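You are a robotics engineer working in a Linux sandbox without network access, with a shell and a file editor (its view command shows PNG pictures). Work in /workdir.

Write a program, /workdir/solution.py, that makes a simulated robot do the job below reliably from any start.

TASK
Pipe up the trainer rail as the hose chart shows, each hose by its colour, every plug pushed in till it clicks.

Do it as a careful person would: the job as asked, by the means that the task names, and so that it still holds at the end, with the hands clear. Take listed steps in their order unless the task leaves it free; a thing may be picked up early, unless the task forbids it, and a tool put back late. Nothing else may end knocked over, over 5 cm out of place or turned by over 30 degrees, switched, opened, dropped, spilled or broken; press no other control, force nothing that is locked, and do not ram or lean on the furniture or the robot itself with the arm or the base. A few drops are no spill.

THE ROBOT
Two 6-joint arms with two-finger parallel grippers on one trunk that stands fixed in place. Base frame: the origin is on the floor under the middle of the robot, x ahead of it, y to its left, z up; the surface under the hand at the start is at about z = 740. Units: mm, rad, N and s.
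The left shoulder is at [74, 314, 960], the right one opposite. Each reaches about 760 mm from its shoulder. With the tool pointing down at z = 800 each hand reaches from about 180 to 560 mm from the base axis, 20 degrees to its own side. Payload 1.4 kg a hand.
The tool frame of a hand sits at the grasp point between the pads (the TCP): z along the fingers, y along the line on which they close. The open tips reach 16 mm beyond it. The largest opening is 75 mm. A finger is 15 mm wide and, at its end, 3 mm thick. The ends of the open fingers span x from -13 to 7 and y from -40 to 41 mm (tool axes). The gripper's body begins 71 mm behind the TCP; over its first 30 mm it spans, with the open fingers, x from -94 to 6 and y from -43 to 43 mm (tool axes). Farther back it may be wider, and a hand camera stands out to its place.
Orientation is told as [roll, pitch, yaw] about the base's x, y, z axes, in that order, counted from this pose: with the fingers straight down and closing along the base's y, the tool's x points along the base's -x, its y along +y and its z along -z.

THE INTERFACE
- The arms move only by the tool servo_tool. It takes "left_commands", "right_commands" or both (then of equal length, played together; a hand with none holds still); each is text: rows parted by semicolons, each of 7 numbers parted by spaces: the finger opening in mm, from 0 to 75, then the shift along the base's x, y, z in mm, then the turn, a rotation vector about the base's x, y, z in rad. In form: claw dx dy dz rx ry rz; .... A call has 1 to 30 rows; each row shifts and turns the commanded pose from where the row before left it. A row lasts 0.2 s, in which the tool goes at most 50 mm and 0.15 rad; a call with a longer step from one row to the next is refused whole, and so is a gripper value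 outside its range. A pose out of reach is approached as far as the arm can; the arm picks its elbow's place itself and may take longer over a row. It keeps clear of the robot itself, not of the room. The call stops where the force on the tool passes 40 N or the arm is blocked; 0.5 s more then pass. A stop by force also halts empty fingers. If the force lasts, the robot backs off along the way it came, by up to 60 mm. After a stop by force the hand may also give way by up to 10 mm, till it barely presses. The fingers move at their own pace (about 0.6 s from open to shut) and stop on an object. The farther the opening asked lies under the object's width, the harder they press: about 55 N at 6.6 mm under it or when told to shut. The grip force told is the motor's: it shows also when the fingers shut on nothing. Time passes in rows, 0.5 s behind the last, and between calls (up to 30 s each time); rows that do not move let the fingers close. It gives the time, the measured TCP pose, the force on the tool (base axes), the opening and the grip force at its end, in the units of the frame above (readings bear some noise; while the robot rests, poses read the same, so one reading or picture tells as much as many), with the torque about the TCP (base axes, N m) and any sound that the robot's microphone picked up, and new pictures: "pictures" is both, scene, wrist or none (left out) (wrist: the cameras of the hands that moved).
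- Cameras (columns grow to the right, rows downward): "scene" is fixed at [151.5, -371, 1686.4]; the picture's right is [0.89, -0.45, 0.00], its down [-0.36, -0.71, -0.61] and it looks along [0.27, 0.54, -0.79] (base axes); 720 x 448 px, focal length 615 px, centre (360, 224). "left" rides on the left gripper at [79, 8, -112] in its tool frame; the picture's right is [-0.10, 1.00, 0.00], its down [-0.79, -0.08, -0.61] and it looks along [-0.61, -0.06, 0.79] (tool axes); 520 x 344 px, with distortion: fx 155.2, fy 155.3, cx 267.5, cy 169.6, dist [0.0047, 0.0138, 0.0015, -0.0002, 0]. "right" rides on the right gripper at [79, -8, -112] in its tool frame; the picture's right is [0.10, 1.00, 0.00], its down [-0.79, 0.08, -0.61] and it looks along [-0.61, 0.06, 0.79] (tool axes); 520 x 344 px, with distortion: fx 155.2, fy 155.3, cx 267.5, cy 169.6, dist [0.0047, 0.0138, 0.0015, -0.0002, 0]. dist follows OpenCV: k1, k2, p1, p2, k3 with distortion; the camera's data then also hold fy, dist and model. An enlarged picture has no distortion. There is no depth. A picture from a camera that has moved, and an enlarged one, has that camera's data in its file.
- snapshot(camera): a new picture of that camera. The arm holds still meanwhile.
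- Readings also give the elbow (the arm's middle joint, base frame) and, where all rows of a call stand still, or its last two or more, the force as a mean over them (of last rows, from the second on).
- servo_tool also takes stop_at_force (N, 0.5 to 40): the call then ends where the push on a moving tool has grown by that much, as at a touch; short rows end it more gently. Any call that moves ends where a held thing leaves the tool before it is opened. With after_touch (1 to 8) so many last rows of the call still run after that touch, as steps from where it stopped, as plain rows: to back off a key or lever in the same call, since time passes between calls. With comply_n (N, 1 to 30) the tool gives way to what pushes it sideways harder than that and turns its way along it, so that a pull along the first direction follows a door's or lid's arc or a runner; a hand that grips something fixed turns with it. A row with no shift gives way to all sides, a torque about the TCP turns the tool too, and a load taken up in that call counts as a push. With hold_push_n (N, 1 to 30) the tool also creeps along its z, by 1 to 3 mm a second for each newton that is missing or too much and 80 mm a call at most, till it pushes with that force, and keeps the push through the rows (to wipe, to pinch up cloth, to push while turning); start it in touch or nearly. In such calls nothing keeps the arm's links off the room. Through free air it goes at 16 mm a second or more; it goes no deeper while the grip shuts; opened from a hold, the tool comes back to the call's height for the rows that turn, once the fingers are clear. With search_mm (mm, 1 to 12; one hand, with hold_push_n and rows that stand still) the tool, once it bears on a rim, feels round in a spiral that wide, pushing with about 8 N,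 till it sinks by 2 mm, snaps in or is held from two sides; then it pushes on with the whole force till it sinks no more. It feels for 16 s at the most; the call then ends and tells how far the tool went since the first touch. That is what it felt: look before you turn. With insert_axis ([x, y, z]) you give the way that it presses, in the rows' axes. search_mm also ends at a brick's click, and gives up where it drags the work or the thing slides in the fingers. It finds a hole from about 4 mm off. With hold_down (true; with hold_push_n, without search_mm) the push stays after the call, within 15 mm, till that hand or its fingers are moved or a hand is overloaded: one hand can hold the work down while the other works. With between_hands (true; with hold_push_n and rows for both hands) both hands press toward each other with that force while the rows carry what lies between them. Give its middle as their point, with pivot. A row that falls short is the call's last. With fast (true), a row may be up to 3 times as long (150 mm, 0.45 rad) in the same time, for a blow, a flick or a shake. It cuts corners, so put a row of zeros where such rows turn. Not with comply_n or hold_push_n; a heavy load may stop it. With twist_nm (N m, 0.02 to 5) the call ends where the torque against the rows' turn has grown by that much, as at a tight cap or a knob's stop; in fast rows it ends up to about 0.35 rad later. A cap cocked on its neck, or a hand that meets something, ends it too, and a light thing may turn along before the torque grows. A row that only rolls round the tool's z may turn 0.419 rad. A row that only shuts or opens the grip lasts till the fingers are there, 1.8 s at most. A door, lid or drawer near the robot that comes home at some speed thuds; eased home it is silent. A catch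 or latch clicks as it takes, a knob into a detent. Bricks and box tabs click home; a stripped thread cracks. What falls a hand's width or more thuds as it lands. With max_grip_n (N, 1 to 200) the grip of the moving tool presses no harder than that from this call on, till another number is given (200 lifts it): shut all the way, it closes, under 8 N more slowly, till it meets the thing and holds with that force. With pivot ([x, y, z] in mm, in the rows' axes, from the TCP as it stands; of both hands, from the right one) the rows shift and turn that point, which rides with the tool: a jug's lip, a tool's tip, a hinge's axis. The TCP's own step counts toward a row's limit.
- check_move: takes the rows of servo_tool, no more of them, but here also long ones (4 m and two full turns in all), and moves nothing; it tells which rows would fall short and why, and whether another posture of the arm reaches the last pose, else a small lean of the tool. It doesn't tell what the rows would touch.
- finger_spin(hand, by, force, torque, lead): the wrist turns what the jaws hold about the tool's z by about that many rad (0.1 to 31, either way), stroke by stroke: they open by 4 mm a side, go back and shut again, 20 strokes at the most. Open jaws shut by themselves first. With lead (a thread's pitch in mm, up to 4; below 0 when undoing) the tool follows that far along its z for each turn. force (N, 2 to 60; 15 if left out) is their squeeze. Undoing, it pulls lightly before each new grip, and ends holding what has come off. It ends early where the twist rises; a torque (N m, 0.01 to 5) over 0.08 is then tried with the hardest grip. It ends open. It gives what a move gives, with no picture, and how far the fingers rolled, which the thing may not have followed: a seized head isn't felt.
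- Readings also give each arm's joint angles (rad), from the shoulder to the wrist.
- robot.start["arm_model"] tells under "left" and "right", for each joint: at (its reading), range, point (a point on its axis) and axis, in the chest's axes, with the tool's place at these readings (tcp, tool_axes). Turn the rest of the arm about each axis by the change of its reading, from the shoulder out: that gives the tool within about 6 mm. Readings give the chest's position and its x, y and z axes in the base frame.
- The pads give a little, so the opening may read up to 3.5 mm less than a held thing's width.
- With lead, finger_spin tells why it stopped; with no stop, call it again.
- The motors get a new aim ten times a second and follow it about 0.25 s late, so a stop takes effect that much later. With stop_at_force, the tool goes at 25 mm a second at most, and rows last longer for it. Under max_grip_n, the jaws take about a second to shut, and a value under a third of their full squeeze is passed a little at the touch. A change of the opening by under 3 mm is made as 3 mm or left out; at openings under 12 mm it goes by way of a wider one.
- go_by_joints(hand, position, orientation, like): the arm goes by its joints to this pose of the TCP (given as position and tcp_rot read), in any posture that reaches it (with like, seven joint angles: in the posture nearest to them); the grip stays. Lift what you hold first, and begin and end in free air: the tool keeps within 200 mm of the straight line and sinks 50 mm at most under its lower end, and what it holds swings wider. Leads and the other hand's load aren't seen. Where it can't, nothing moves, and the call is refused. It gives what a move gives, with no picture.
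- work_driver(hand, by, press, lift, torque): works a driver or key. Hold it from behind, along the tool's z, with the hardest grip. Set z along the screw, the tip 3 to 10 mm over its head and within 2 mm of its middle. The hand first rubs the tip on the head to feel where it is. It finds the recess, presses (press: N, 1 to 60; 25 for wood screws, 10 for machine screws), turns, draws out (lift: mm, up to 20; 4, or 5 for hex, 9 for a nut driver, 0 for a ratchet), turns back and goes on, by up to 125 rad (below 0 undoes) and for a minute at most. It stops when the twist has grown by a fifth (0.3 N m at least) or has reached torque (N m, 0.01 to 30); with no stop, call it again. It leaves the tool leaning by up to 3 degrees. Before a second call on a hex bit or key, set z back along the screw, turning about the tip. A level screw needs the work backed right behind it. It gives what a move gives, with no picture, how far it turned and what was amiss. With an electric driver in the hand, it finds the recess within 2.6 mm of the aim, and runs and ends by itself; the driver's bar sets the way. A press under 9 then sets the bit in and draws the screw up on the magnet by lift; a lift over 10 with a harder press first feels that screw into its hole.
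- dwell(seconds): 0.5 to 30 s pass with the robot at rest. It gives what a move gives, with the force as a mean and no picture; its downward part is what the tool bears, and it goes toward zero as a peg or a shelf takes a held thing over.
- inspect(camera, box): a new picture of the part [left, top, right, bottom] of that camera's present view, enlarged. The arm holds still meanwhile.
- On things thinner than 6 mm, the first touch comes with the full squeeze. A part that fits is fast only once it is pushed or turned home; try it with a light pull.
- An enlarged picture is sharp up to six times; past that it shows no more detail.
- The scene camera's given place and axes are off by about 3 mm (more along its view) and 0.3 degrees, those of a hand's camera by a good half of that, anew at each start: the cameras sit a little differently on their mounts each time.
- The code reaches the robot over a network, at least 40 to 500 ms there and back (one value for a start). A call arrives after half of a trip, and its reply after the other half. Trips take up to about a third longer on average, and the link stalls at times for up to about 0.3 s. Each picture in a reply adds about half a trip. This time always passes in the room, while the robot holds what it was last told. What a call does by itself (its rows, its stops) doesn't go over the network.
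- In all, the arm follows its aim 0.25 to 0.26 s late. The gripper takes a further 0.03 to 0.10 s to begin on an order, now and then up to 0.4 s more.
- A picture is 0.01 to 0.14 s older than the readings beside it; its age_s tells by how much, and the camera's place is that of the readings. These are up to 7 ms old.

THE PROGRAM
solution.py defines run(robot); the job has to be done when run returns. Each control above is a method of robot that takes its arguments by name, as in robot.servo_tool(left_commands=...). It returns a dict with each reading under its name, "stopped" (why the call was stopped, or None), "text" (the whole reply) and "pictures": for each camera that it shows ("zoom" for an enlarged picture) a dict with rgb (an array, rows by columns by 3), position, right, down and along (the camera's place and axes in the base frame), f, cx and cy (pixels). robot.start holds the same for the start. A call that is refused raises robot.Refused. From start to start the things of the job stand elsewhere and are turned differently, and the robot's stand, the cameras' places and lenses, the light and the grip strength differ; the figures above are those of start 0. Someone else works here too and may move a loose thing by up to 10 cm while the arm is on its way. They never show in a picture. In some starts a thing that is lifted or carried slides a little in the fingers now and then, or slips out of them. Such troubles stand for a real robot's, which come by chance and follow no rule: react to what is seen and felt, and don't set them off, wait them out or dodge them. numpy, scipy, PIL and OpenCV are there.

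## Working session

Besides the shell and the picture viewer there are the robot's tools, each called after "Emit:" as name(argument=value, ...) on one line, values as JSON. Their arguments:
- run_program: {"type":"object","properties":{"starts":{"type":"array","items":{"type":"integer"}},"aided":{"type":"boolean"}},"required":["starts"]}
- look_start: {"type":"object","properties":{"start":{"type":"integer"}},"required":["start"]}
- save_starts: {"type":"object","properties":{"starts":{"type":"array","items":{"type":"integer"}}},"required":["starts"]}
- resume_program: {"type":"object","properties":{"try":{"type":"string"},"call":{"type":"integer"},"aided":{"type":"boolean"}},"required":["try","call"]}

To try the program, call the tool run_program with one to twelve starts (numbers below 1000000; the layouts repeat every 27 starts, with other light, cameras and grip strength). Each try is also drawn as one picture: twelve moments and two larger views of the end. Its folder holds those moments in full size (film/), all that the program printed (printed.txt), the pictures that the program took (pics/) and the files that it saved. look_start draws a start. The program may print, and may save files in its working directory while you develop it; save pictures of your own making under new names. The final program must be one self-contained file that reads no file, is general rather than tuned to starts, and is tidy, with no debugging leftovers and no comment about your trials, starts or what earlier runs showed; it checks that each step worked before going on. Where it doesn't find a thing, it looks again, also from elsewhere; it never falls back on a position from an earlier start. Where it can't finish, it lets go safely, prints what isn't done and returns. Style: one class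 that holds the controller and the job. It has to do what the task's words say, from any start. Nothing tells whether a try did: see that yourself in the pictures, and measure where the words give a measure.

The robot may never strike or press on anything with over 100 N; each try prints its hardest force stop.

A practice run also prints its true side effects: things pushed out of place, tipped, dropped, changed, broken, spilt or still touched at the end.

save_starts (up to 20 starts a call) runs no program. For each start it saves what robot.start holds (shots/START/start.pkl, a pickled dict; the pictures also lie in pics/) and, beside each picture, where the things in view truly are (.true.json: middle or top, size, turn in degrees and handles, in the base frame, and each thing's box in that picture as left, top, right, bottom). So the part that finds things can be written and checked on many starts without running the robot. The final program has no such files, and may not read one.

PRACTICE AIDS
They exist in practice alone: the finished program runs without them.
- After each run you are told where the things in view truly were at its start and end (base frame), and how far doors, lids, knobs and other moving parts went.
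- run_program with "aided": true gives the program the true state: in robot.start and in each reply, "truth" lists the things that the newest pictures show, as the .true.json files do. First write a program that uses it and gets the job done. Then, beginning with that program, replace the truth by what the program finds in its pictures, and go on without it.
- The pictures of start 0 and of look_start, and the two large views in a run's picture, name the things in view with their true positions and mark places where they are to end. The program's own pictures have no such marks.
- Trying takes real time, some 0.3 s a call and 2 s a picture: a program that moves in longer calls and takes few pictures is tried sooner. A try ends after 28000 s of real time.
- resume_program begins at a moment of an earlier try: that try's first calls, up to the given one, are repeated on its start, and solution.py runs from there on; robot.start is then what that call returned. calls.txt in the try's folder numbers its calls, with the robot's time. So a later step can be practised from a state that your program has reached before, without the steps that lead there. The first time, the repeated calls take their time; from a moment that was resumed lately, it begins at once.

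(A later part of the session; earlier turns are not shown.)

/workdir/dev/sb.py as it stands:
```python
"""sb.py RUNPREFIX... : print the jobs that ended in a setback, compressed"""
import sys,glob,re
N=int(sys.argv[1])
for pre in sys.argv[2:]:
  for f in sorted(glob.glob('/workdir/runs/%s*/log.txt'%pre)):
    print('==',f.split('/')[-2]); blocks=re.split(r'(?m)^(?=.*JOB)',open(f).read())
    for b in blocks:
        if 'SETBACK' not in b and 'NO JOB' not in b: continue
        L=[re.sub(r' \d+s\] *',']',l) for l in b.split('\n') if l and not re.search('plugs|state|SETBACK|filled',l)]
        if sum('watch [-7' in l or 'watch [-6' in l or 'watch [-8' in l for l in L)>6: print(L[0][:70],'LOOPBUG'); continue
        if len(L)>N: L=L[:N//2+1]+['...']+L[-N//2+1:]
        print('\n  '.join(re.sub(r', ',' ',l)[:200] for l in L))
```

Emit:
run_program(starts=[54,56,61,62,70,72,77,80,71,64,74,68])

```text
start 54: the program ran to its end; ended at 732 s after 506 calls; force stops 1, the hardest at 40 N; side effects: none; picture: runs/033_start54/film.png
truly, at the start (base frame, mm): red hose middle [414.0, 102.0, 744.0]; red hose plug middle [504.0, 168.0, 748.0], turned -85.0 degrees; red hose plug middle [514.0, 52.0, 748.0], turned -85.0 degrees; blue hose middle [387.0, 297.0, 744.0]; blue hose plug middle [468.0, 363.0, 748.0], turned -85.0 degrees; blue hose plug middle [496.0, 250.0, 748.0], turned -88.0 degrees; yellow hose middle [392.0, 285.0, 746.0]; yellow hose plug middle [495.0, 321.0, 748.0], turned -103.0 degrees; yellow hose plug middle [475.0, 207.0, 748.0], turned -103.0 degrees; green hose middle [283.0, -120.0, 742.0]; green hose plug middle [389.0, -85.0, 748.0], turned -103.0 degrees; green hose plug middle [362.0, -198.0, 748.0], turned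 -103.0 degrees; black hose middle [326.0, 7.0, 744.0]; black hose plug middle [415.0, 74.0, 748.0], turned -84.0 degrees; black hose plug middle [428.0, -41.0, 748.0], turned -85.0 degrees
truly, at the end (base frame, mm): red hose middle [437.0, 380.0, 765.0]; red hose plug middle [531.0, 430.0, 782.0], turned -90.0 degrees; red hose plug middle [531.0, 330.0, 782.0], turned -90.0 degrees; blue hose middle [439.0, 215.0, 763.0]; blue hose plug middle [531.0, 280.0, 782.0], turned -90.0 degrees; blue hose plug middle [531.0, 150.0, 782.0], turned -90.0 degrees; yellow hose middle [447.0, 130.0, 769.0]; yellow hose plug middle [531.0, 230.0, 782.0], turned -90.0 degrees; yellow hose plug middle [531.0, 30.0, 782.0], turned -90.0 degrees; green hose middle [447.0, 0.0, 770.0]; green hose plug middle [531.0, 100.0, 782.0], turned -90.0 degrees; green hose plug middle [531.0, -100.0, 782.0], turned -90.0 degrees; black hose middle [446.0, -120.0, 771.0]; black hose plug middle [531.0, -20.0, 782.0], turned -90.0 degrees; black hose plug middle [531.0, -220.0, 782.0], turned -90.0 degrees
[506 732s] filled 10 setbacks 1 shifts 5 sounds snapsnapsnapsnapsnapsnapsnapsnapsnapsnap cpu 40

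start 56: the program ran to its end; ended at 1308 s after 667 calls; force stops 0; side effects: none; picture: runs/033_start56/film.png
truly, at the start (base frame, mm): red hose middle [359.0, 43.0, 746.0]; red hose plug middle [414.0, 139.0, 748.0], turned -63.0 degrees; red hose plug middle [472.0, 36.0, 748.0], turned -62.0 degrees; blue hose middle [322.0, 330.0, 744.0]; blue hose plug middle [428.0, 364.0, 748.0], turned -104.0 degrees; blue hose plug middle [401.0, 251.0, 748.0], turned -104.0 degrees; yellow hose middle [358.0, 170.0, 744.0]; yellow hose plug middle [465.0, 203.0, 748.0], turned -104.0 degrees; yellow hose plug middle [437.0, 90.0, 748.0], turned -103.0 degrees; green hose middle [404.0, -283.0, 744.0]; green hose plug middle [489.0, -211.0, 748.0], turned -82.0 degrees; green hose plug middle [506.0, -326.0, 748.0], turned -82.0 degrees; black hose middle [405.0, -90.0, 744.0]; black hose plug middle [505.0, -40.0, 748.0], turned -95.0 degrees; black hose plug middle [494.0, -156.0, 748.0], turned -95.0 degrees
truly, at the end (base frame, mm): red hose middle [437.0, 379.0, 765.0]; red hose plug middle [531.0, 430.0, 782.0], turned -89.0 degrees; red hose plug middle [531.0, 330.0, 782.0], turned -90.0 degrees; blue hose middle [439.0, 215.0, 762.0]; blue hose plug middle [531.0, 280.0, 782.0], turned -90.0 degrees; blue hose plug middle [531.0, 150.0, 782.0], turned -90.0 degrees; yellow hose middle [447.0, 131.0, 767.0]; yellow hose plug middle [531.0, 230.0, 782.0], turned -90.0 degrees; yellow hose plug middle [531.0, 30.0, 782.0], turned -90.0 degrees; green hose middle [481.0, 7.0, 772.0]; green hose plug middle [531.0, 100.0, 782.0], turned -89.0 degrees; green hose plug middle [531.0, -100.0, 782.0], turned -91.0 degrees; black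 hose middle [446.0, -120.0, 775.0]; black hose plug middle [531.0, -220.0, 782.0], turned 90.0 degrees; black hose plug middle [531.0, -20.0, 782.0], turned 90.0 degrees
[667 1308s] filled 10 setbacks 2 shifts 12 sounds snapsnapsnapsnapsnapsnapsnapsnapsnapsnap cpu 87

start 61: the program ran to its end; ended at 693 s after 452 calls; force stops 0; side effects: none; picture: runs/033_start61/film.png
truly, at the start (base frame, mm): red hose middle [414.0, 10.0, 744.0]; red hose plug middle [497.0, 85.0, 748.0], turned -79.0 degrees; red hose plug middle [519.0, -29.0, 748.0], turned -79.0 degrees; blue hose middle [294.0, 274.0, 744.0]; blue hose plug middle [397.0, 322.0, 748.0], turned -96.0 degrees; blue hose plug middle [379.0, 205.0, 748.0], turned -96.0 degrees; yellow hose middle [371.0, 243.0, 744.0]; yellow hose plug middle [466.0, 301.0, 748.0], turned -90.0 degrees; yellow hose plug middle [466.0, 185.0, 748.0], turned -90.0 degrees; green hose middle [337.0, -231.0, 744.0]; green hose plug middle [389.0, -133.0, 748.0], turned -59.0 degrees; green hose plug middle [448.0, -232.0, 748.0], turned -59.0 degrees; black hose middle [414.0, -55.0, 746.0]; black hose plug middle [502.0, 13.0, 748.0], turned -83.0 degrees; black hose plug middle [514.0, -103.0, 748.0], turned -84.0 degrees
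truly, at the end (base frame, mm): red hose middle [437.0, 330.0, 766.0]; red hose plug middle [531.0, 380.0, 782.0], turned -90.0 degrees; red hose plug middle [531.0, 280.0, 782.0], turned -90.0 degrees; blue hose middle [438.0, 164.0, 768.0]; blue hose plug middle [531.0, 230.0, 782.0], turned -90.0 degrees; blue hose plug middle [531.0, 100.0, 782.0], turned -90.0 degrees; yellow hose middle [447.0, 80.0, 769.0]; yellow hose plug middle [531.0, 180.0, 782.0], turned -90.0 degrees; yellow hose plug middle [531.0, -20.0, 782.0], turned -90.0 degrees; green hose middle [448.0, -50.0, 766.0]; green hose plug middle [531.0, 50.0, 782.0], turned -90.0 degrees; green hose plug middle [531.0, -150.0, 782.0], turned -90.0 degrees; black hose middle [447.0, -170.0, 770.0]; black hose plug middle [531.0, -70.0, 782.0], turned -90.0 degrees; black hose plug middle [531.0, -270.0, 782.0], turned -90.0 degrees
[452 693s] filled 10 setbacks 0 shifts 3 sounds snapsnapsnapsnapsnapsnapsnapsnapsnapsnap cpu 34

start 62: the program ran to its end; ended at 794 s after 495 calls; force stops 0; side effects: none; picture: runs/033_start62/film.png
truly, at the start (base frame, mm): red hose middle [409.0, 41.0, 749.0]; red hose plug middle [510.0, 49.0, 748.0], turned -109.0 degrees; red hose plug middle [472.0, -60.0, 748.0], turned -109.0 degrees; blue hose middle [392.0, 511.0, 744.0]; blue hose plug middle [503.0, 521.0, 748.0], turned -116.0 degrees; blue hose plug middle [451.0, 417.0, 748.0], turned -116.0 degrees; yellow hose middle [404.0, 183.0, 744.0]; yellow hose plug middle [503.0, 235.0, 748.0], turned -93.0 degrees; yellow hose plug middle [496.0, 119.0, 748.0], turned -93.0 degrees; green hose middle [417.0, -345.0, 744.0]; green hose plug middle [478.0, -252.0, 748.0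], turned -64.0 degrees; green hose plug middle [528.0, -356.0, 748.0], turned -64.0 degrees; black hose middle [342.0, -122.0, 744.0]; black hose plug middle [389.0, -21.0, 748.0], turned -56.0 degrees; black hose plug middle [454.0, -118.0, 748.0], turned -56.0 degrees
truly, at the end (base frame, mm): red hose middle [438.0, 396.0, 771.0]; red hose plug middle [531.0, 430.0, 782.0], turned -90.0 degrees; red hose plug middle [531.0, 330.0, 782.0], turned -90.0 degrees; blue hose middle [438.0, 214.0, 768.0]; blue hose plug middle [531.0, 280.0, 782.0], turned -90.0 degrees; blue hose plug middle [531.0, 150.0, 782.0], turned -90.0 degrees; yellow hose middle [447.0, 130.0, 767.0]; yellow hose plug middle [531.0, 230.0, 782.0], turned -90.0 degrees; yellow hose plug middle [531.0, 30.0, 782.0], turned -90.0 degrees; green hose middle [499.0, 25.0, 816.0]; green hose plug middle [531.0, 100.0, 782.0], turned -78.0 degrees; green hose plug middle [531.0, -100.0, 782.0], turned -91.0 degrees; black hose middle [447.0, -120.0, 768.0]; black hose plug middle [531.0, -20.0, 782.0], turned -90.0 degrees; black hose plug middle [531.0, -220.0, 782.0], turned -90.0 degrees
[495 794s] filled 10 setbacks 0 shifts 3 sounds snapsnapsnapsnapsnapsnapsnapsnapsnapsnap cpu 35

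start 70: the program ran to its end; ended at 602 s after 441 calls; force stops 0; side effects: none; picture: runs/033_start70/film.png
truly, at the start (base frame, mm): red hose middle [332.0, 47.0, 746.0]; red hose plug middle [418.0, 115.0, 748.0], turned -83.0 degrees; red hose plug middle [436.0, 0.0, 748.0], turned -85.0 degrees; blue hose middle [332.0, 303.0, 744.0]; blue hose plug middle [429.0, 357.0, 748.0], turned -92.0 degrees; blue hose plug middle [425.0, 242.0, 748.0], turned -92.0 degrees; yellow hose middle [275.0, 93.0, 744.0]; yellow hose plug middle [360.0, 165.0, 748.0], turned -81.0 degrees; yellow hose plug middle [378.0, 51.0, 748.0], turned -81.0 degrees; green hose middle [367.0, -358.0, 744.0]; green hose plug middle [454.0, -287.0, 748.0], turned -82.0 degrees; green hose plug middle [469.0, -402.0, 748.0], turned -82.0 degrees; black hose middle [256.0, -90.0, 744.0]; black hose plug middle [356.0, -40.0, 748.0], turned -95.0 degrees; black hose plug middle [346.0, -156.0, 748.0], turned -95.0 degrees
truly, at the end (base frame, mm): red hose middle [386.0, 330.0, 773.0]; red hose plug middle [481.0, 280.0, 782.0], turned 90.0 degrees; red hose plug middle [481.0, 380.0, 782.0], turned 90.0 degrees; blue hose middle [388.0, 164.0, 767.0]; blue hose plug middle [481.0, 230.0, 782.0], turned -89.0 degrees; blue hose plug middle [481.0, 100.0, 782.0], turned -90.0 degrees; yellow hose middle [398.0, 80.0, 767.0]; yellow hose plug middle [481.0, 180.0, 782.0], turned -90.0 degrees; yellow hose plug middle [481.0, -20.0, 782.0], turned -90.0 degrees; green hose middle [397.0, -50.0, 771.0]; green hose plug middle [481.0, 50.0, 782.0], turned -90.0 degrees; green hose plug middle [481.0, -150.0, 782.0], turned -90.0 degrees; black hose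 middle [396.0, -170.0, 775.0]; black hose plug middle [481.0, -270.0, 782.0], turned 90.0 degrees; black hose plug middle [481.0, -70.0, 782.0], turned 90.0 degrees
[441 602s] filled 10 setbacks 0 shifts 3 sounds snapsnapsnapsnapsnapsnapsnapsnapsnapsnap cpu 35

start 72: the program ran to its end; ended at 751 s after 489 calls; force stops 0; side effects: none; picture: runs/033_start72/film.png
truly, at the start (base frame, mm): red hose middle [372.0, 22.0, 744.0]; red hose plug middle [474.0, 67.0, 748.0], turned -98.0 degrees; red hose plug middle [459.0, -48.0, 748.0], turned -98.0 degrees; blue hose middle [348.0, 376.0, 744.0]; blue hose plug middle [460.0, 381.0, 748.0], turned -119.0 degrees; blue hose plug middle [403.0, 279.0, 748.0], turned -119.0 degrees; yellow hose middle [253.0, 33.0, 743.0]; yellow hose plug middle [312.0, 128.0, 748.0], turned -63.0 degrees; yellow hose plug middle [363.0, 24.0, 748.0], turned -63.0 degrees; green hose middle [287.0, -372.0, 744.0]; green hose plug middle [365.0, -293.0, 748.0], turned -76.0 degrees; green hose plug middle [393.0, -406.0, 748.0], turned -76.0 degrees; black hose middle [323.0, -199.0, 744.0]; black hose plug middle [372.0, -99.0, 748.0], turned -57.0 degrees; black hose plug middle [435.0, -196.0, 748.0], turned -57.0 degrees
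truly, at the end (base frame, mm): red hose middle [387.0, 280.0, 766.0]; red hose plug middle [481.0, 330.0, 782.0], turned -90.0 degrees; red hose plug middle [481.0, 230.0, 782.0], turned -90.0 degrees; blue hose middle [387.0, 113.0, 773.0]; blue hose plug middle [481.0, 180.0, 782.0], turned -90.0 degrees; blue hose plug middle [481.0, 50.0, 782.0], turned -90.0 degrees; yellow hose middle [396.0, 29.0, 776.0]; yellow hose plug middle [481.0, -70.0, 782.0], turned 90.0 degrees; yellow hose plug middle [481.0, 130.0, 782.0], turned 90.0 degrees; green hose middle [396.0, -100.0, 774.0]; green hose plug middle [481.0, -200.0, 782.0], turned 90.0 degrees; green hose plug middle [481.0, 0.0, 782.0], turned 90.0 degrees; black hose middle [397.0, -220.0, 768.0]; black hose plug middle [481.0, -120.0, 782.0], turned -90.0 degrees; black hose plug middle [481.0, -320.0, 782.0], turned -90.0 degrees
[489 751s] filled 10 setbacks 0 shifts 5 sounds snapsnapsnapsnapsnapsnapsnapsnapsnapsnap cpu 38

start 77: the program ran to its end; ended at 817 s after 543 calls; force stops 0; side effects: none; picture: runs/033_start77/film.png
truly, at the start (base frame, mm): red hose middle [359.0, 114.0, 744.0]; red hose plug middle [457.0, 168.0, 748.0], turned -92.0 degrees; red hose plug middle [452.0, 52.0, 748.0], turned -92.0 degrees; blue hose middle [399.0, 552.0, 744.0]; blue hose plug middle [510.0, 540.0, 748.0], turned -128.0 degrees; blue hose plug middle [439.0, 448.0, 748.0], turned -128.0 degrees; yellow hose middle [342.0, 343.0, 744.0]; yellow hose plug middle [454.0, 343.0, 748.0], turned -121.0 degrees; yellow hose plug middle [394.0, 244.0, 748.0], turned -121.0 degrees; green hose middle [255.0, -276.0, 743.0]; green hose plug middle [317.0, -183.0, 748.0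], turned -65.0 degrees; green hose plug middle [366.0, -289.0, 748.0], turned -65.0 degrees; black hose middle [321.0, -19.0, 744.0]; black hose plug middle [431.0, -1.0, 748.0], turned -112.0 degrees; black hose plug middle [387.0, -109.0, 748.0], turned -112.0 degrees
truly, at the end (base frame, mm): red hose middle [387.0, 380.0, 766.0]; red hose plug middle [481.0, 430.0, 782.0], turned -90.0 degrees; red hose plug middle [481.0, 330.0, 782.0], turned -90.0 degrees; blue hose middle [387.0, 214.0, 772.0]; blue hose plug middle [481.0, 280.0, 782.0], turned -90.0 degrees; blue hose plug middle [481.0, 150.0, 782.0], turned -90.0 degrees; yellow hose middle [396.0, 129.0, 775.0]; yellow hose plug middle [481.0, 30.0, 782.0], turned 90.0 degrees; yellow hose plug middle [481.0, 230.0, 782.0], turned 90.0 degrees; green hose middle [397.0, 0.0, 775.0]; green hose plug middle [481.0, -100.0, 782.0], turned 90.0 degrees; green hose plug middle [481.0, 100.0, 782.0], turned 90.0 degrees; black hose middle [425.0, -126.0, 773.0]; black hose plug middle [481.0, -20.0, 782.0], turned -89.0 degrees; black hose plug middle [481.0, -220.0, 782.0], turned 90.0 degrees
[543 817s] filled 10 setbacks 0 shifts 7 sounds snapsnapsnapsnapsnapsnapsnapsnapsnapsnap cpu 59

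start 80: the program ran to its end; ended at 634 s after 448 calls; force stops 0; side effects: none; picture: runs/033_start80/film.png
truly, at the start (base frame, mm): red hose middle [415.0, 139.0, 744.0]; red hose plug middle [526.0, 156.0, 748.0], turned -113.0 degrees; red hose plug middle [481.0, 49.0, 748.0], turned -113.0 degrees; blue hose middle [458.0, 534.0, 744.0]; blue hose plug middle [569.0, 548.0, 748.0], turned -114.0 degrees; blue hose plug middle [521.0, 442.0, 748.0], turned -114.0 degrees; yellow hose middle [388.0, 300.0, 744.0]; yellow hose plug middle [488.0, 350.0, 748.0], turned -95.0 degrees; yellow hose plug middle [477.0, 234.0, 748.0], turned -95.0 degrees; green hose middle [398.0, -312.0, 744.0]; green hose plug middle [479.0, -236.0, 748.0], turned -78.0 degrees; green hose plug middle [503.0, -349.0, 748.0], turned -78.0 degrees; black hose middle [430.0, -122.0, 744.0]; black hose plug middle [526.0, -65.0, 748.0], turned -91.0 degrees; black hose plug middle [525.0, -181.0, 748.0], turned -91.0 degrees
truly, at the end (base frame, mm): red hose middle [437.0, 380.0, 765.0]; red hose plug middle [531.0, 430.0, 782.0], turned -90.0 degrees; red hose plug middle [531.0, 330.0, 782.0], turned -90.0 degrees; blue hose middle [438.0, 214.0, 768.0]; blue hose plug middle [531.0, 280.0, 782.0], turned -90.0 degrees; blue hose plug middle [531.0, 150.0, 782.0], turned -90.0 degrees; yellow hose middle [447.0, 129.0, 769.0]; yellow hose plug middle [531.0, 230.0, 782.0], turned -90.0 degrees; yellow hose plug middle [531.0, 30.0, 782.0], turned -90.0 degrees; green hose middle [447.0, 0.0, 768.0]; green hose plug middle [531.0, 100.0, 782.0], turned -90.0 degrees; green hose plug middle [531.0, -100.0, 782.0], turned -90.0 degrees; black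 hose middle [448.0, -120.0, 766.0]; black hose plug middle [531.0, -20.0, 782.0], turned -90.0 degrees; black hose plug middle [531.0, -220.0, 782.0], turned -90.0 degrees
[448 634s] filled 10 setbacks 0 shifts 3 sounds snapsnapsnapsnapsnapsnapsnapsnapsnapsnap cpu 33

start 71: the program ran to its end; ended at 938 s after 680 calls; force stops 0; side effects: red hose a on the floor; red hose b on the floor; picture: runs/033_start71/film.png
truly, at the start (base frame, mm): red hose middle [427.0, -116.0, 762.0]; red hose plug middle [472.0, -72.0, 748.0], turned -73.0 degrees; red hose plug middle [506.0, -183.0, 748.0], turned -73.0 degrees; blue hose middle [414.0, 388.0, 744.0]; blue hose plug middle [524.0, 407.0, 748.0], turned -112.0 degrees; blue hose plug middle [481.0, 299.0, 748.0], turned -112.0 degrees; yellow hose middle [343.0, 184.0, 744.0]; yellow hose plug middle [454.0, 192.0, 748.0], turned -117.0 degrees; yellow hose plug middle [401.0, 89.0, 748.0], turned -117.0 degrees; green hose middle [373.0, -343.0, 744.0]; green hose plug middle [483.0, -324.0, 748.0], turned -112.0 degrees; green hose plug middle [440.0, -432.0, 748.0], turned -112.0 degrees; black hose middle [342.0, -10.0, 744.0]; black hose plug middle [453.0, 1.0, 748.0], turned -116.0 degrees; black hose plug middle [403.0, -104.0, 748.0], turned -116.0 degrees
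truly, at the end (base frame, mm): red hose middle [239.0, -351.0, 8.0]; red hose plug middle [251.0, -427.0, 8.0], turned 104.0 degrees; red hose plug middle [211.0, -258.0, 12.0], turned 132.0 degrees; blue hose middle [438.0, 114.0, 767.0]; blue hose plug middle [531.0, 180.0, 782.0], turned -90.0 degrees; blue hose plug middle [531.0, 50.0, 782.0], turned -90.0 degrees; yellow hose middle [448.0, 30.0, 766.0]; yellow hose plug middle [531.0, 130.0, 782.0], turned -90.0 degrees; yellow hose plug middle [531.0, -70.0, 782.0], turned -90.0 degrees; green hose middle [447.0, -100.0, 770.0]; green hose plug middle [531.0, 0.0, 782.0], turned -90.0 degrees; green hose plug middle [531.0, -200.0, 782.0], turned -90.0 degrees; black hose middle [446.0, -220.0, 776.0]; black hose plug middle [531.0, -320.0, 782.0], turned 90.0 degrees; black hose plug middle [531.0, -120.0, 782.0], turned 90.0 degrees
Not done: the red hose is not in supply OUT.
Not done: the red hose is not in valve P.
[680 938s] filled 8 setbacks 1 shifts 3 sounds snapsnapsnapsnapsnapsnapthudthudsnapsnap cpu 45

start 64: the program ran to its end; ended at 676 s after 462 calls; force stops 0; side effects: none; picture: runs/033_start64/film.png
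truly, at the start (base frame, mm): red hose middle [406.0, 21.0, 744.0]; red hose plug middle [480.0, 105.0, 748.0], turned -73.0 degrees; red hose plug middle [514.0, -6.0, 748.0], turned -73.0 degrees; blue hose middle [461.0, 584.0, 744.0]; blue hose plug middle [573.0, 579.0, 748.0], turned -124.0 degrees; blue hose plug middle [508.0, 483.0, 748.0], turned -124.0 degrees; yellow hose middle [335.0, 238.0, 744.0]; yellow hose plug middle [440.0, 276.0, 748.0], turned -102.0 degrees; yellow hose plug middle [416.0, 162.0, 748.0], turned -102.0 degrees; green hose middle [351.0, -160.0, 744.0]; green hose plug middle [458.0, -129.0, 748.0], turned -105.0 degrees; green hose plug middle [429.0, -241.0, 748.0], turned -105.0 degrees; black hose middle [351.0, 23.0, 746.0]; black hose plug middle [466.0, 34.0, 748.0], turned -112.0 degrees; black hose plug middle [413.0, -60.0, 748.0], turned -108.0 degrees
truly, at the end (base frame, mm): red hose middle [437.0, 430.0, 766.0]; red hose plug middle [531.0, 480.0, 782.0], turned -90.0 degrees; red hose plug middle [531.0, 380.0, 782.0], turned -90.0 degrees; blue hose middle [438.0, 265.0, 768.0]; blue hose plug middle [531.0, 330.0, 782.0], turned -90.0 degrees; blue hose plug middle [531.0, 200.0, 782.0], turned -90.0 degrees; yellow hose middle [447.0, 180.0, 767.0]; yellow hose plug middle [531.0, 280.0, 782.0], turned -90.0 degrees; yellow hose plug middle [531.0, 80.0, 782.0], turned -90.0 degrees; green hose middle [447.0, 50.0, 769.0]; green hose plug middle [531.0, 150.0, 782.0], turned -90.0 degrees; green hose plug middle [531.0, -50.0, 782.0], turned -90.0 degrees; black hose middle [447.0, -69.0, 770.0]; black hose plug middle [531.0, 30.0, 782.0], turned -90.0 degrees; black hose plug middle [531.0, -170.0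, 782.0], turned -90.0 degrees
[462 676s] filled 10 setbacks 0 shifts 3 sounds snapsnapsnapsnapsnapsnapsnapsnapsnapsnap cpu 33

start 74: the program ran to its end; ended at 852 s after 437 calls; force stops 0; side effects: none; picture: runs/033_start74/film.png
truly, at the start (base frame, mm): red hose middle [356.0, -155.0, 746.0]; red hose plug middle [396.0, -57.0, 748.0], turned -59.0 degrees; red hose plug middle [471.0, -144.0, 748.0], turned -53.0 degrees; blue hose middle [256.0, 189.0, 743.0]; blue hose plug middle [319.0, 281.0, 748.0], turned -66.0 degrees; blue hose plug middle [367.0, 175.0, 748.0], turned -66.0 degrees; yellow hose middle [359.0, 79.0, 744.0]; yellow hose plug middle [461.0, 126.0, 748.0], turned -97.0 degrees; yellow hose plug middle [447.0, 11.0, 748.0], turned -97.0 degrees; green hose middle [339.0, -331.0, 744.0]; green hose plug middle [437.0, -278.0, 748.0], turned -93.0 degrees; green hose plug middle [431.0, -394.0, 748.0], turned -93.0 degrees; black hose middle [346.0, -159.0, 744.0]; black hose plug middle [451.0, -111.0, 748.0], turned -97.0 degrees; black hose plug middle [430.0, -228.0, 748.0], turned -94.0 degrees
truly, at the end (base frame, mm): red hose middle [388.0, 281.0, 763.0]; red hose plug middle [481.0, 330.0, 782.0], turned -90.0 degrees; red hose plug middle [481.0, 230.0, 782.0], turned -90.0 degrees; blue hose middle [388.0, 115.0, 767.0]; blue hose plug middle [481.0, 180.0, 782.0], turned -90.0 degrees; blue hose plug middle [481.0, 50.0, 782.0], turned -90.0 degrees; yellow hose middle [398.0, 30.0, 767.0]; yellow hose plug middle [481.0, 130.0, 782.0], turned -90.0 degrees; yellow hose plug middle [481.0, -70.0, 782.0], turned -90.0 degrees; green hose middle [397.0, -100.0, 769.0]; green hose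 plug middle [481.0, 0.0, 782.0], turned -90.0 degrees; green hose plug middle [481.0, -200.0, 782.0], turned -90.0 degrees; black hose middle [396.0, -219.0, 770.0]; black hose plug middle [481.0, -120.0, 782.0], turned -90.0 degrees; black hose plug middle [481.0, -320.0, 782.0], turned -90.0 degrees
[437 852s] filled 10 setbacks 0 shifts 3 sounds snapsnapsnapsnapsnapsnapsnapsnapsnapsnap cpu 34

start 68: the program ran to its end; ended at 643 s after 462 calls; force stops 0; side effects: none; picture: runs/033_start68/film.png
truly, at the start (base frame, mm): red hose middle [339.0, 155.0, 746.0]; red hose plug middle [431.0, 219.0, 748.0], turned -86.0 degrees; red hose plug middle [438.0, 104.0, 748.0], turned -86.0 degrees; blue hose middle [228.0, 352.0, 741.0]; blue hose plug middle [313.0, 423.0, 748.0], turned -82.0 degrees; blue hose plug middle [330.0, 308.0, 748.0], turned -82.0 degrees; yellow hose middle [361.0, 218.0, 744.0]; yellow hose plug middle [464.0, 261.0, 748.0], turned -99.0 degrees; yellow hose plug middle [446.0, 146.0, 748.0], turned -99.0 degrees; green hose middle [320.0, -355.0, 744.0]; green hose plug middle [383.0, -263.0, 748.0], turned -66.0 degrees; green hose plug middle [431.0, -369.0, 748.0], turned -66.0 degrees; black hose middle [293.0, -12.0, 744.0]; black hose plug middle [378.0, 60.0, 748.0], turned -81.0 degrees; black hose plug middle [396.0, -54.0, 748.0], turned -81.0 degrees
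truly, at the end (base frame, mm): red hose middle [387.0, 330.0, 765.0]; red hose plug middle [481.0, 380.0, 782.0], turned -90.0 degrees; red hose plug middle [481.0, 280.0, 782.0], turned -90.0 degrees; blue hose middle [387.0, 164.0, 771.0]; blue hose plug middle [481.0, 230.0, 782.0], turned -90.0 degrees; blue hose plug middle [481.0, 100.0, 782.0], turned -90.0 degrees; yellow hose middle [396.0, 79.0, 772.0]; yellow hose plug middle [481.0, 180.0, 782.0], turned -90.0 degrees; yellow hose plug middle [481.0, -20.0, 782.0], turned -90.0 degrees; green hose middle [397.0, -50.0, 772.0]; green hose plug middle [481.0, -150.0, 782.0], turned 90.0 degrees; green hose plug middle [481.0, 50.0, 782.0], turned 90.0 degrees; black hose middle [397.0, -170.0, 768.0]; black hose plug middle [481.0, -70.0, 782.0], turned -90.0 degrees; black hose plug middle [481.0, -270.0, 782.0], turned -90.0 degrees
[462 643s] filled 10 setbacks 1 shifts 4 sounds snapsnapsnapsnapsnapsnapsnapsnapsnapsnap cpu 38
```

```bash
cd /workdir; grep -v "watch\|depth\|push" runs/033_start71/log.txt | cut -c1-260 | sed -n 9,75p
```

```text
[29 36s] --- state 0
[46 63s] plugs red[-521, -394](-74 -404 5 a18)(-40 -514 6 a17) blu[-29, 114](-65 -29 7 a-22)(-22 79 6 a-22) yel[-238, -91](-145 -238 7 a-26)(-92 -135 7 a-27) gre[-759, -617](-107 -759 6 a-23)(-63 -652 7 a-23) bla[-431, -285](-93 -326 6 a-25)(-144 -431 7 a-26) 
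[46 63s] JOB green (-220 -657 8 a66) right P 0.15 along r160  -> slot -620 yaw 1.6 cost 2 cpu 0.1
[51 72s]   pick True reg 36/36 d0.2 gap 4.5 tool (-222 -659 17 a-107) pad [0.6, 0.0, -1.1]
[57 87s] --- state 2
[63 97s] plugs red[-521, -395](-74 -404 5 a18)(-41 -514 7 a17) blu[-29, 114](-65 -29 7 a-22)(-22 79 6 a-22) yel[-238, -91](-145 -238 7 a-26)(-92 -135 7 a-27) gre[-684, -567](-96 -683 7 a1)(-81 -588 7 a-17) bla[-431, -285](-93 -326 6 a-25)(-144 -431 7 a-26) mis
[63 97s] JOB black (-144 -431 7 a-26) right P 0.5 along 0  -> slot -780 yaw 0.0 cost 14 cpu 0.1
[69 106s]   servo pick lag [6.0, 6.0, 7.0] F [-0.3, -0.2, 1.9] []
[69 106s]   pick True reg 131/137 d0.9 gap 14.4 tool (-143 -423 22 a153) pad [3.9, -0.2, 4.0]
[70 109s]   servo carry lag [-3.0, -5.0, -11.0] F [0.4, 0.8, -1.5] []
[71 113s]   servo carry lag [-3.0, -5.0, -13.0] F [0.7, 0.7, -0.5] []
[72 119s]   servo carry lag [-6.0, -2.0, -14.0] F [1.1, 0.3, -1.3] []
[73 126s]   servo carry lag [11.0, -11.0, 6.0] F [-2.4, -0.2, 5.2] []
[74 127s]   servo carry lag [12.0, -11.0, 6.0] F [-1.5, -0.4, 4.1] []
[75 128s]   servo carry lag [6.0, -9.0, -0.0] F [-0.1, 0.3, 1.8] []
[76 130s]   servo carry lag [-3.0, -4.0, -13.0] F [0.5, -0.2, -0.9] []
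[76 130s] --- state 4
[77 132s]   servo survey lag [-4.0, -3.0, -11.0] F [-2.0, 1.2, -1.0] []
[85 142s] plugs red[-801, -479](-41 -514 7 a17)(-28 -801 7 a-29) blu[-29, 114](-65 -29 7 a-22)(-22 79 6 a-22) yel[-238, -91](-145 -238 7 a-27)(-92 -135 7 a-27) gre[-684, -567](-96 -683 7 a1)(-81 -588 7 a-17) bla[-817, -704](-77 -740 6 a-23)(-100 -817 7 a-6) mi
[85 142s] JOB yellow (-145 -238 7 a-27) left P 0.72 along 0  -> 6 cost 7 cpu 0.3
[91 156s]   pick True reg 233/245 d0.6 gap 14.1 tool (-154 -235 17 a153) pad [1.2, 0.0, -0.2]
[113 191s] --- state 6
[120 204s] plugs red[-801, -479](-41 -514 7 a17)(-28 -801 7 a-29) blu[-29, 114](-65 -29 7 a-22)(-22 79 6 a-22) yel[-380, -192](-100 -192 7 a56) gre[-684, -567](-96 -683 7 a1)(-81 -588 7 a-17) bla[-817, -704](-77 -740 6 a-23)(-100 -817 7 a-6) missing 0
[120 204s] JOB yellow (-100 -192 7 a56) left P 0.5 along 0  -> 3 cost 0 cpu 0.1
[125 212s]   pick True reg 117/129 d0.5 gap 14.1 tool (-107 -198 17 a-125) pad [-1.1, 0.0, -1.3]
[142 235s] --- state 8
[148 244s] plugs red[-801, -479](-41 -514 7 a17)(-28 -801 7 a-29) blu[-29, 114](-65 -29 7 a-22)(-22 79 6 a-22) gre[-684, -567](-96 -683 7 a1)(-81 -588 7 a-17) bla[-817, -704](-77 -740 6 a-23)(-100 -817 7 a-6) missing 0
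[148 244s] JOB blue (-65 -29 7 a-22) left P 0.5 along 0  -> 4 cost 6 cpu 0.3
[153 253s]   pick True reg 223/227 d0.4 gap 14.1 tool (-71 -28 18 a158) pad [1.1, 0.0, 0.7]
[172 279s] --- state 10
[180 292s] plugs red[-801, -479](-41 -514 7 a17)(-28 -801 7 a-29) blu[-261, -79](-87 -79 5 a48) gre[-684, -567](-96 -683 7 a1)(-81 -588 7 a-17) bla[-817, -704](-77 -740 6 a-23)(-100 -817 7 a-6) missing 0
[180 292s] JOB blue (-87 -79 5 a48) left P 0.5 along 0  -> 2 cost 0 cpu 0.1
[186 301s]   pick True reg 145/150 d1.4 gap 14.1 tool (-95 -83 17 a-132) pad [1.0, 0.0, -0.8]
[204 325s] --- state 12
[210 334s] plugs red[-801, -479](-41 -514 7 a17)(-28 -801 7 a-29) gre[-684, -567](-96 -683 7 a1)(-81 -588 7 a-17) bla[-817, -704](-77 -740 6 a-23)(-100 -817 7 a-6) missing 0
[210 334s] JOB red (-41 -514 7 a17) right P 0.5 along 0  -> slot -480 yaw 0.0 cost 14 cpu 0.0
[214 342s]   pick False reg 152/162 d0.4 gap 26.9 tool (-47 -516 64 a-163) pad None
[216 346s]   SETBACK
[216 346s] --- state 14
[224 357s] plugs red[-850, -720](19 -834 8 a38)(-28 -802 8 a-36)<bla gre[-684, -567](-96 -683 7 a1)(-81 -588 7 a-17) bla[-817, -703](-77 -740 7 a-23)(-100 -817 7 a-6) missing 0
[224 357s] JOB green (-81 -588 7 a-17) right P 0.62 along 0  -> 5 cost 2 cpu 0.3
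[229 365s]   pick True reg 96/102 d0.6 gap 14.1 tool (-89 -588 17 a163) pad [0.8, -0.0, 0.4]
[248 391s] --- state 16
[256 404s] plugs red[-850, -719](19 -834 8 a38)(-28 -802 8 a-36)<bla gre[-541, -346](-119 -541 6 a-62) bla[-817, -704](-77 -740 7 a-23)(-100 -817 7 a-6) missing 0
[256 404s] JOB green (-119 -541 6 a-62) right P 0.5 along 0  -> 8 cost 0 cpu 0.1
[261 412s]   pick True reg 41/41 d0.5 gap 14.4 tool (-126 -538 17 a120) pad [0.6, -0.0, -0.7]
[278 435s] --- state 18
[284 443s] plugs red[-850, -719](19 -834 8 a38)(-28 -802 8 a-36)<bla bla[-817, -704](-77 -740 7 a-23)(-100 -817 7 a-6) missing 0
[284 443s] JOB red (-106 -761 8 a-78) right P 0.15 along r150  -> slot -620 yaw -1.6 cost 12 cpu 0.0
[290 453s]   pick True reg FAIL 0/0 d0.0 gap 4.2 tool (-109 -756 16 a98) pad [-2.2, -0.0, -2.3]
[292 458s]   servo carry lag [-1.0, 3.0, -8.0] F [0.2, 0.3, -0.7] ['heard: thud']
[296 469s] --- state 20
[297 474s]   servo survey lag [-0.0, 3.0, -2.0] F [-0.5, 0.7, 0.1] ['heard: thud']
[303 480s] plugs red[] bla[-809, -659](-116 -809 6 a-47)(-45 -760 6 a-62) missing 2
[303 480s] JOB black (-45 -760 6 a-62) right P 0.5 along 0  -> 7 cost 0 cpu 0.4
[309 490s]   pick True reg FAIL 1/1 d0.0 gap 14.1 tool (-51 -755 16 a120) pad [0.3, 0.0, -1.1]
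[329 518s] --- state 22
[337 530s] plugs red[] bla[-661, -470](-137 -661 6 a-69) missing 2
[337 530s] JOB black (-137 -661 6 a-69) right P 0.5 along 0  -> 9 cost 0 cpu 0.1
[342 538s]   pick True reg 40/40 d0.4 gap 14.1 tool (-140 -656 18 a112) pad [0.6, 0.0, -0.5]
[360 562s] --- state 24
[367 572s] plugs red[] missing 2
[367 572s] NO JOB
[394 599s] --- state 26
[411 625s] plugs red[] missing 2
[411 625s] NO JOB
[441 654s] --- state 28
```

```bash
cd /workdir; python3 dev/sb.py 10 033 | cut -c1-300 | head -70
```

```text
== 033_start54
[49]JOB black (-119 -471 6 a5) right P 0.5 along 0  -> slot -720 yaw 0.0 cost 14 cpu 0.1
  [55]pick True reg 56/78 d1.2 gap 14.1 tool (-122 -465 22 a-175) pad [3.3 -0.1 3.4]
  [59]servo carry lag [0.0 0.0 0.0] F [0.0 0.4 0.6] ['stopped in row 30 (right hand): the force on the tool passed its limit at 40 N (the readings are from after the stop); the commanded pose is now the
  [62]carry FAILED gap 14.1
== 033_start56
[257]JOB green (-62 -619 8 a-45) left P 0.72 along 0  -> 5 cost 17 cpu 0.2
  [262]pick False reg FAIL 12/12 d0.0 gap 26.7 tool (-67 -614 61 a136) pad None
[289]JOB green (-78 -436 9 a19) left P 0.5 along 0  -> 5 cost 12 cpu 0.1
  [300]pick True reg 110/127 d1.2 gap 14.1 tool (-77 -432 19 a-161) pad [2.1 0.0 0.1]
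  [305]watch [-15.4 -0.6 10.5] share 0.37 reg 190/201 d0.9 pad [0.4 1.1 -2.8] P 0.39 trim [0.0 0.0 0.0]
  [308]watch [-3.8 -0.4 2.8] share 0.52 reg 162/167 d0.4 pad [-0.1 0.8 -3.2] P 0.38 trim [0.0 0.0 0.0]
  [311]watch [10.1 -0.4 0.4] share 0.50 reg 151/157 d0.6 pad [0.9 -0.0 -1.6] P 0.38 trim [0.0 0.3 -1.9]
  [312]push (21 -4 0) False tip [12.0 0.6 -2.6]
  ...
  [320]watch [8.8 0.8 5.7] share 0.60 reg 176/181 d1.0 pad [0.3 1.1 -2.6] P 0.38 trim [0.0 -0.8 0.2]
  [323]watch [9.5 -2.7 2.1] share 0.50 reg 162/169 d0.3 pad [0.2 0.3 -2.2] P 0.38 trim [0.0 -1.3 -1.9]
  [324]servo peck lag [11.0 -4.0 7.0] F [3.6 -1.8 0.1] []
  [326]watch None share 0.19 reg 147/153 d0.5 pad [0.2 0.3 -2.2] P 0.38 trim [0.0 0.6 -3.4]
== 033_start61
== 033_start62
== 033_start64
== 033_start68
[46]JOB red (-202 -214 8 a81) left P 0.15 along r140  -> slot 140 yaw 1.6 cost 5 cpu 0.3
  [51]servo pick lag [0.0 0.0 0.0] F [0.0 0.3 1.7] ['left hand out of reach approached as far as the arm can: row 2 (row 2: joint 6 at its end (1 is at the shoulder); short by 4.0 mm and 0.017 rad)']
  [51]pick False reg 86/86 d0.7 gap 27.5 tool (-200 -217 41 a-92) pad None
  [53]servo pick lag [0.0 0.0 0.0] F [1.3 0.2 -0.5] ['left hand out of reach approached as far as the arm can: row 5 (row 5: joint 6 at its end (1 is at the shoulder); short by 5.0 mm and 0.0 rad)']
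== 033_start70
== 033_start71
[210]JOB red (-41 -514 7 a17) right P 0.5 along 0  -> slot -480 yaw 0.0 cost 14 cpu 0.0
  [214]pick False reg 152/162 d0.4 gap 26.9 tool (-47 -516 64 a-163) pad None
[367]NO JOB
  [371]depth 1 None share 0.00 reg 260/263 d0.9
  [375]depth 1 None share 0.00 reg 251/254 d0.2
  [379]depth 1 None share 0.00 reg 248/249 d0.8
  [382]depth 1 None share 0.00 reg 257/261 d0.7
  [385]depth 0 None share 0.00 reg 199/200 d0.3
  [388]depth 0 None share 0.00 reg 197/200 d0.8
  [391]depth 0 None share 0.00 reg 205/206 d0.5
  [394]depth 0 None share 0.00 reg 201/202 d0.6
[411]NO JOB
  [415]depth 1 None share 0.00 reg 260/261 d0.8
  [419]depth 1 None share 0.00 reg 257/260 d0.4
  [423]depth 1 None share 0.00 reg 246/246 d0.9
  [427]depth 1 None share 0.00 reg 266/268 d1.0
  [431]depth 0 None share 0.00 reg 205/206 d0.6
  [435]depth 0 None share 0.00 reg 203/204 d0.3
  [438]depth 0 None share 0.00 reg 207/207 d0.8
  [441]depth 0 None share 0.00 reg 204/205 d0.2
[459]NO JOB
  [463]depth 1 None share 0.00 reg 264/265 d0.5
  [467]depth 1 None share 0.00 reg 266/269 d0.4
  [471]depth 1 None share 0.00 reg 249/249 d1.0
  [475]depth 1 None share 0.00 reg 256/259 d0.5
  [479]depth 0 None share 0.00 reg 200/201 d0.2
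  [483]depth 0 None share 0.00 reg 203/204 d0.3
  [486]depth 0 None share 0.00 reg 203/203 d0.8
  [489]depth 0 None share 0.00 reg 206/207 d0.2
[506]NO JOB
  [511]depth 1 None share 0.00 reg 262/265 d0.7
  [515]depth 1 None share 0.00 reg 260/263 d0.3
  [519]depth 1 None share 0.00 reg 243/245 d1.0
  [523]depth 1 None share 0.00 reg 259/261 d1.1
  [527]depth 0 None share 0.00 reg 207/209 d0.4
  [531]depth 0 None share 0.00 reg 200/203 d0.3
  [534]depth 0 None share 0.00 reg 207/207 d0.6
  [537]depth 0 None share 0.00 reg 193/194 d0.5
[554]NO JOB
  [559]depth 1 None share 0.00 reg 261/263 d0.7
  [563]depth 1 None share 0.00 reg 267/268 d0.5
```

```bash
cd /workdir/dev; python3 vw.py 033_start71 map 0 2 4 12 14 18 20 22
```

```text
(no output)
```

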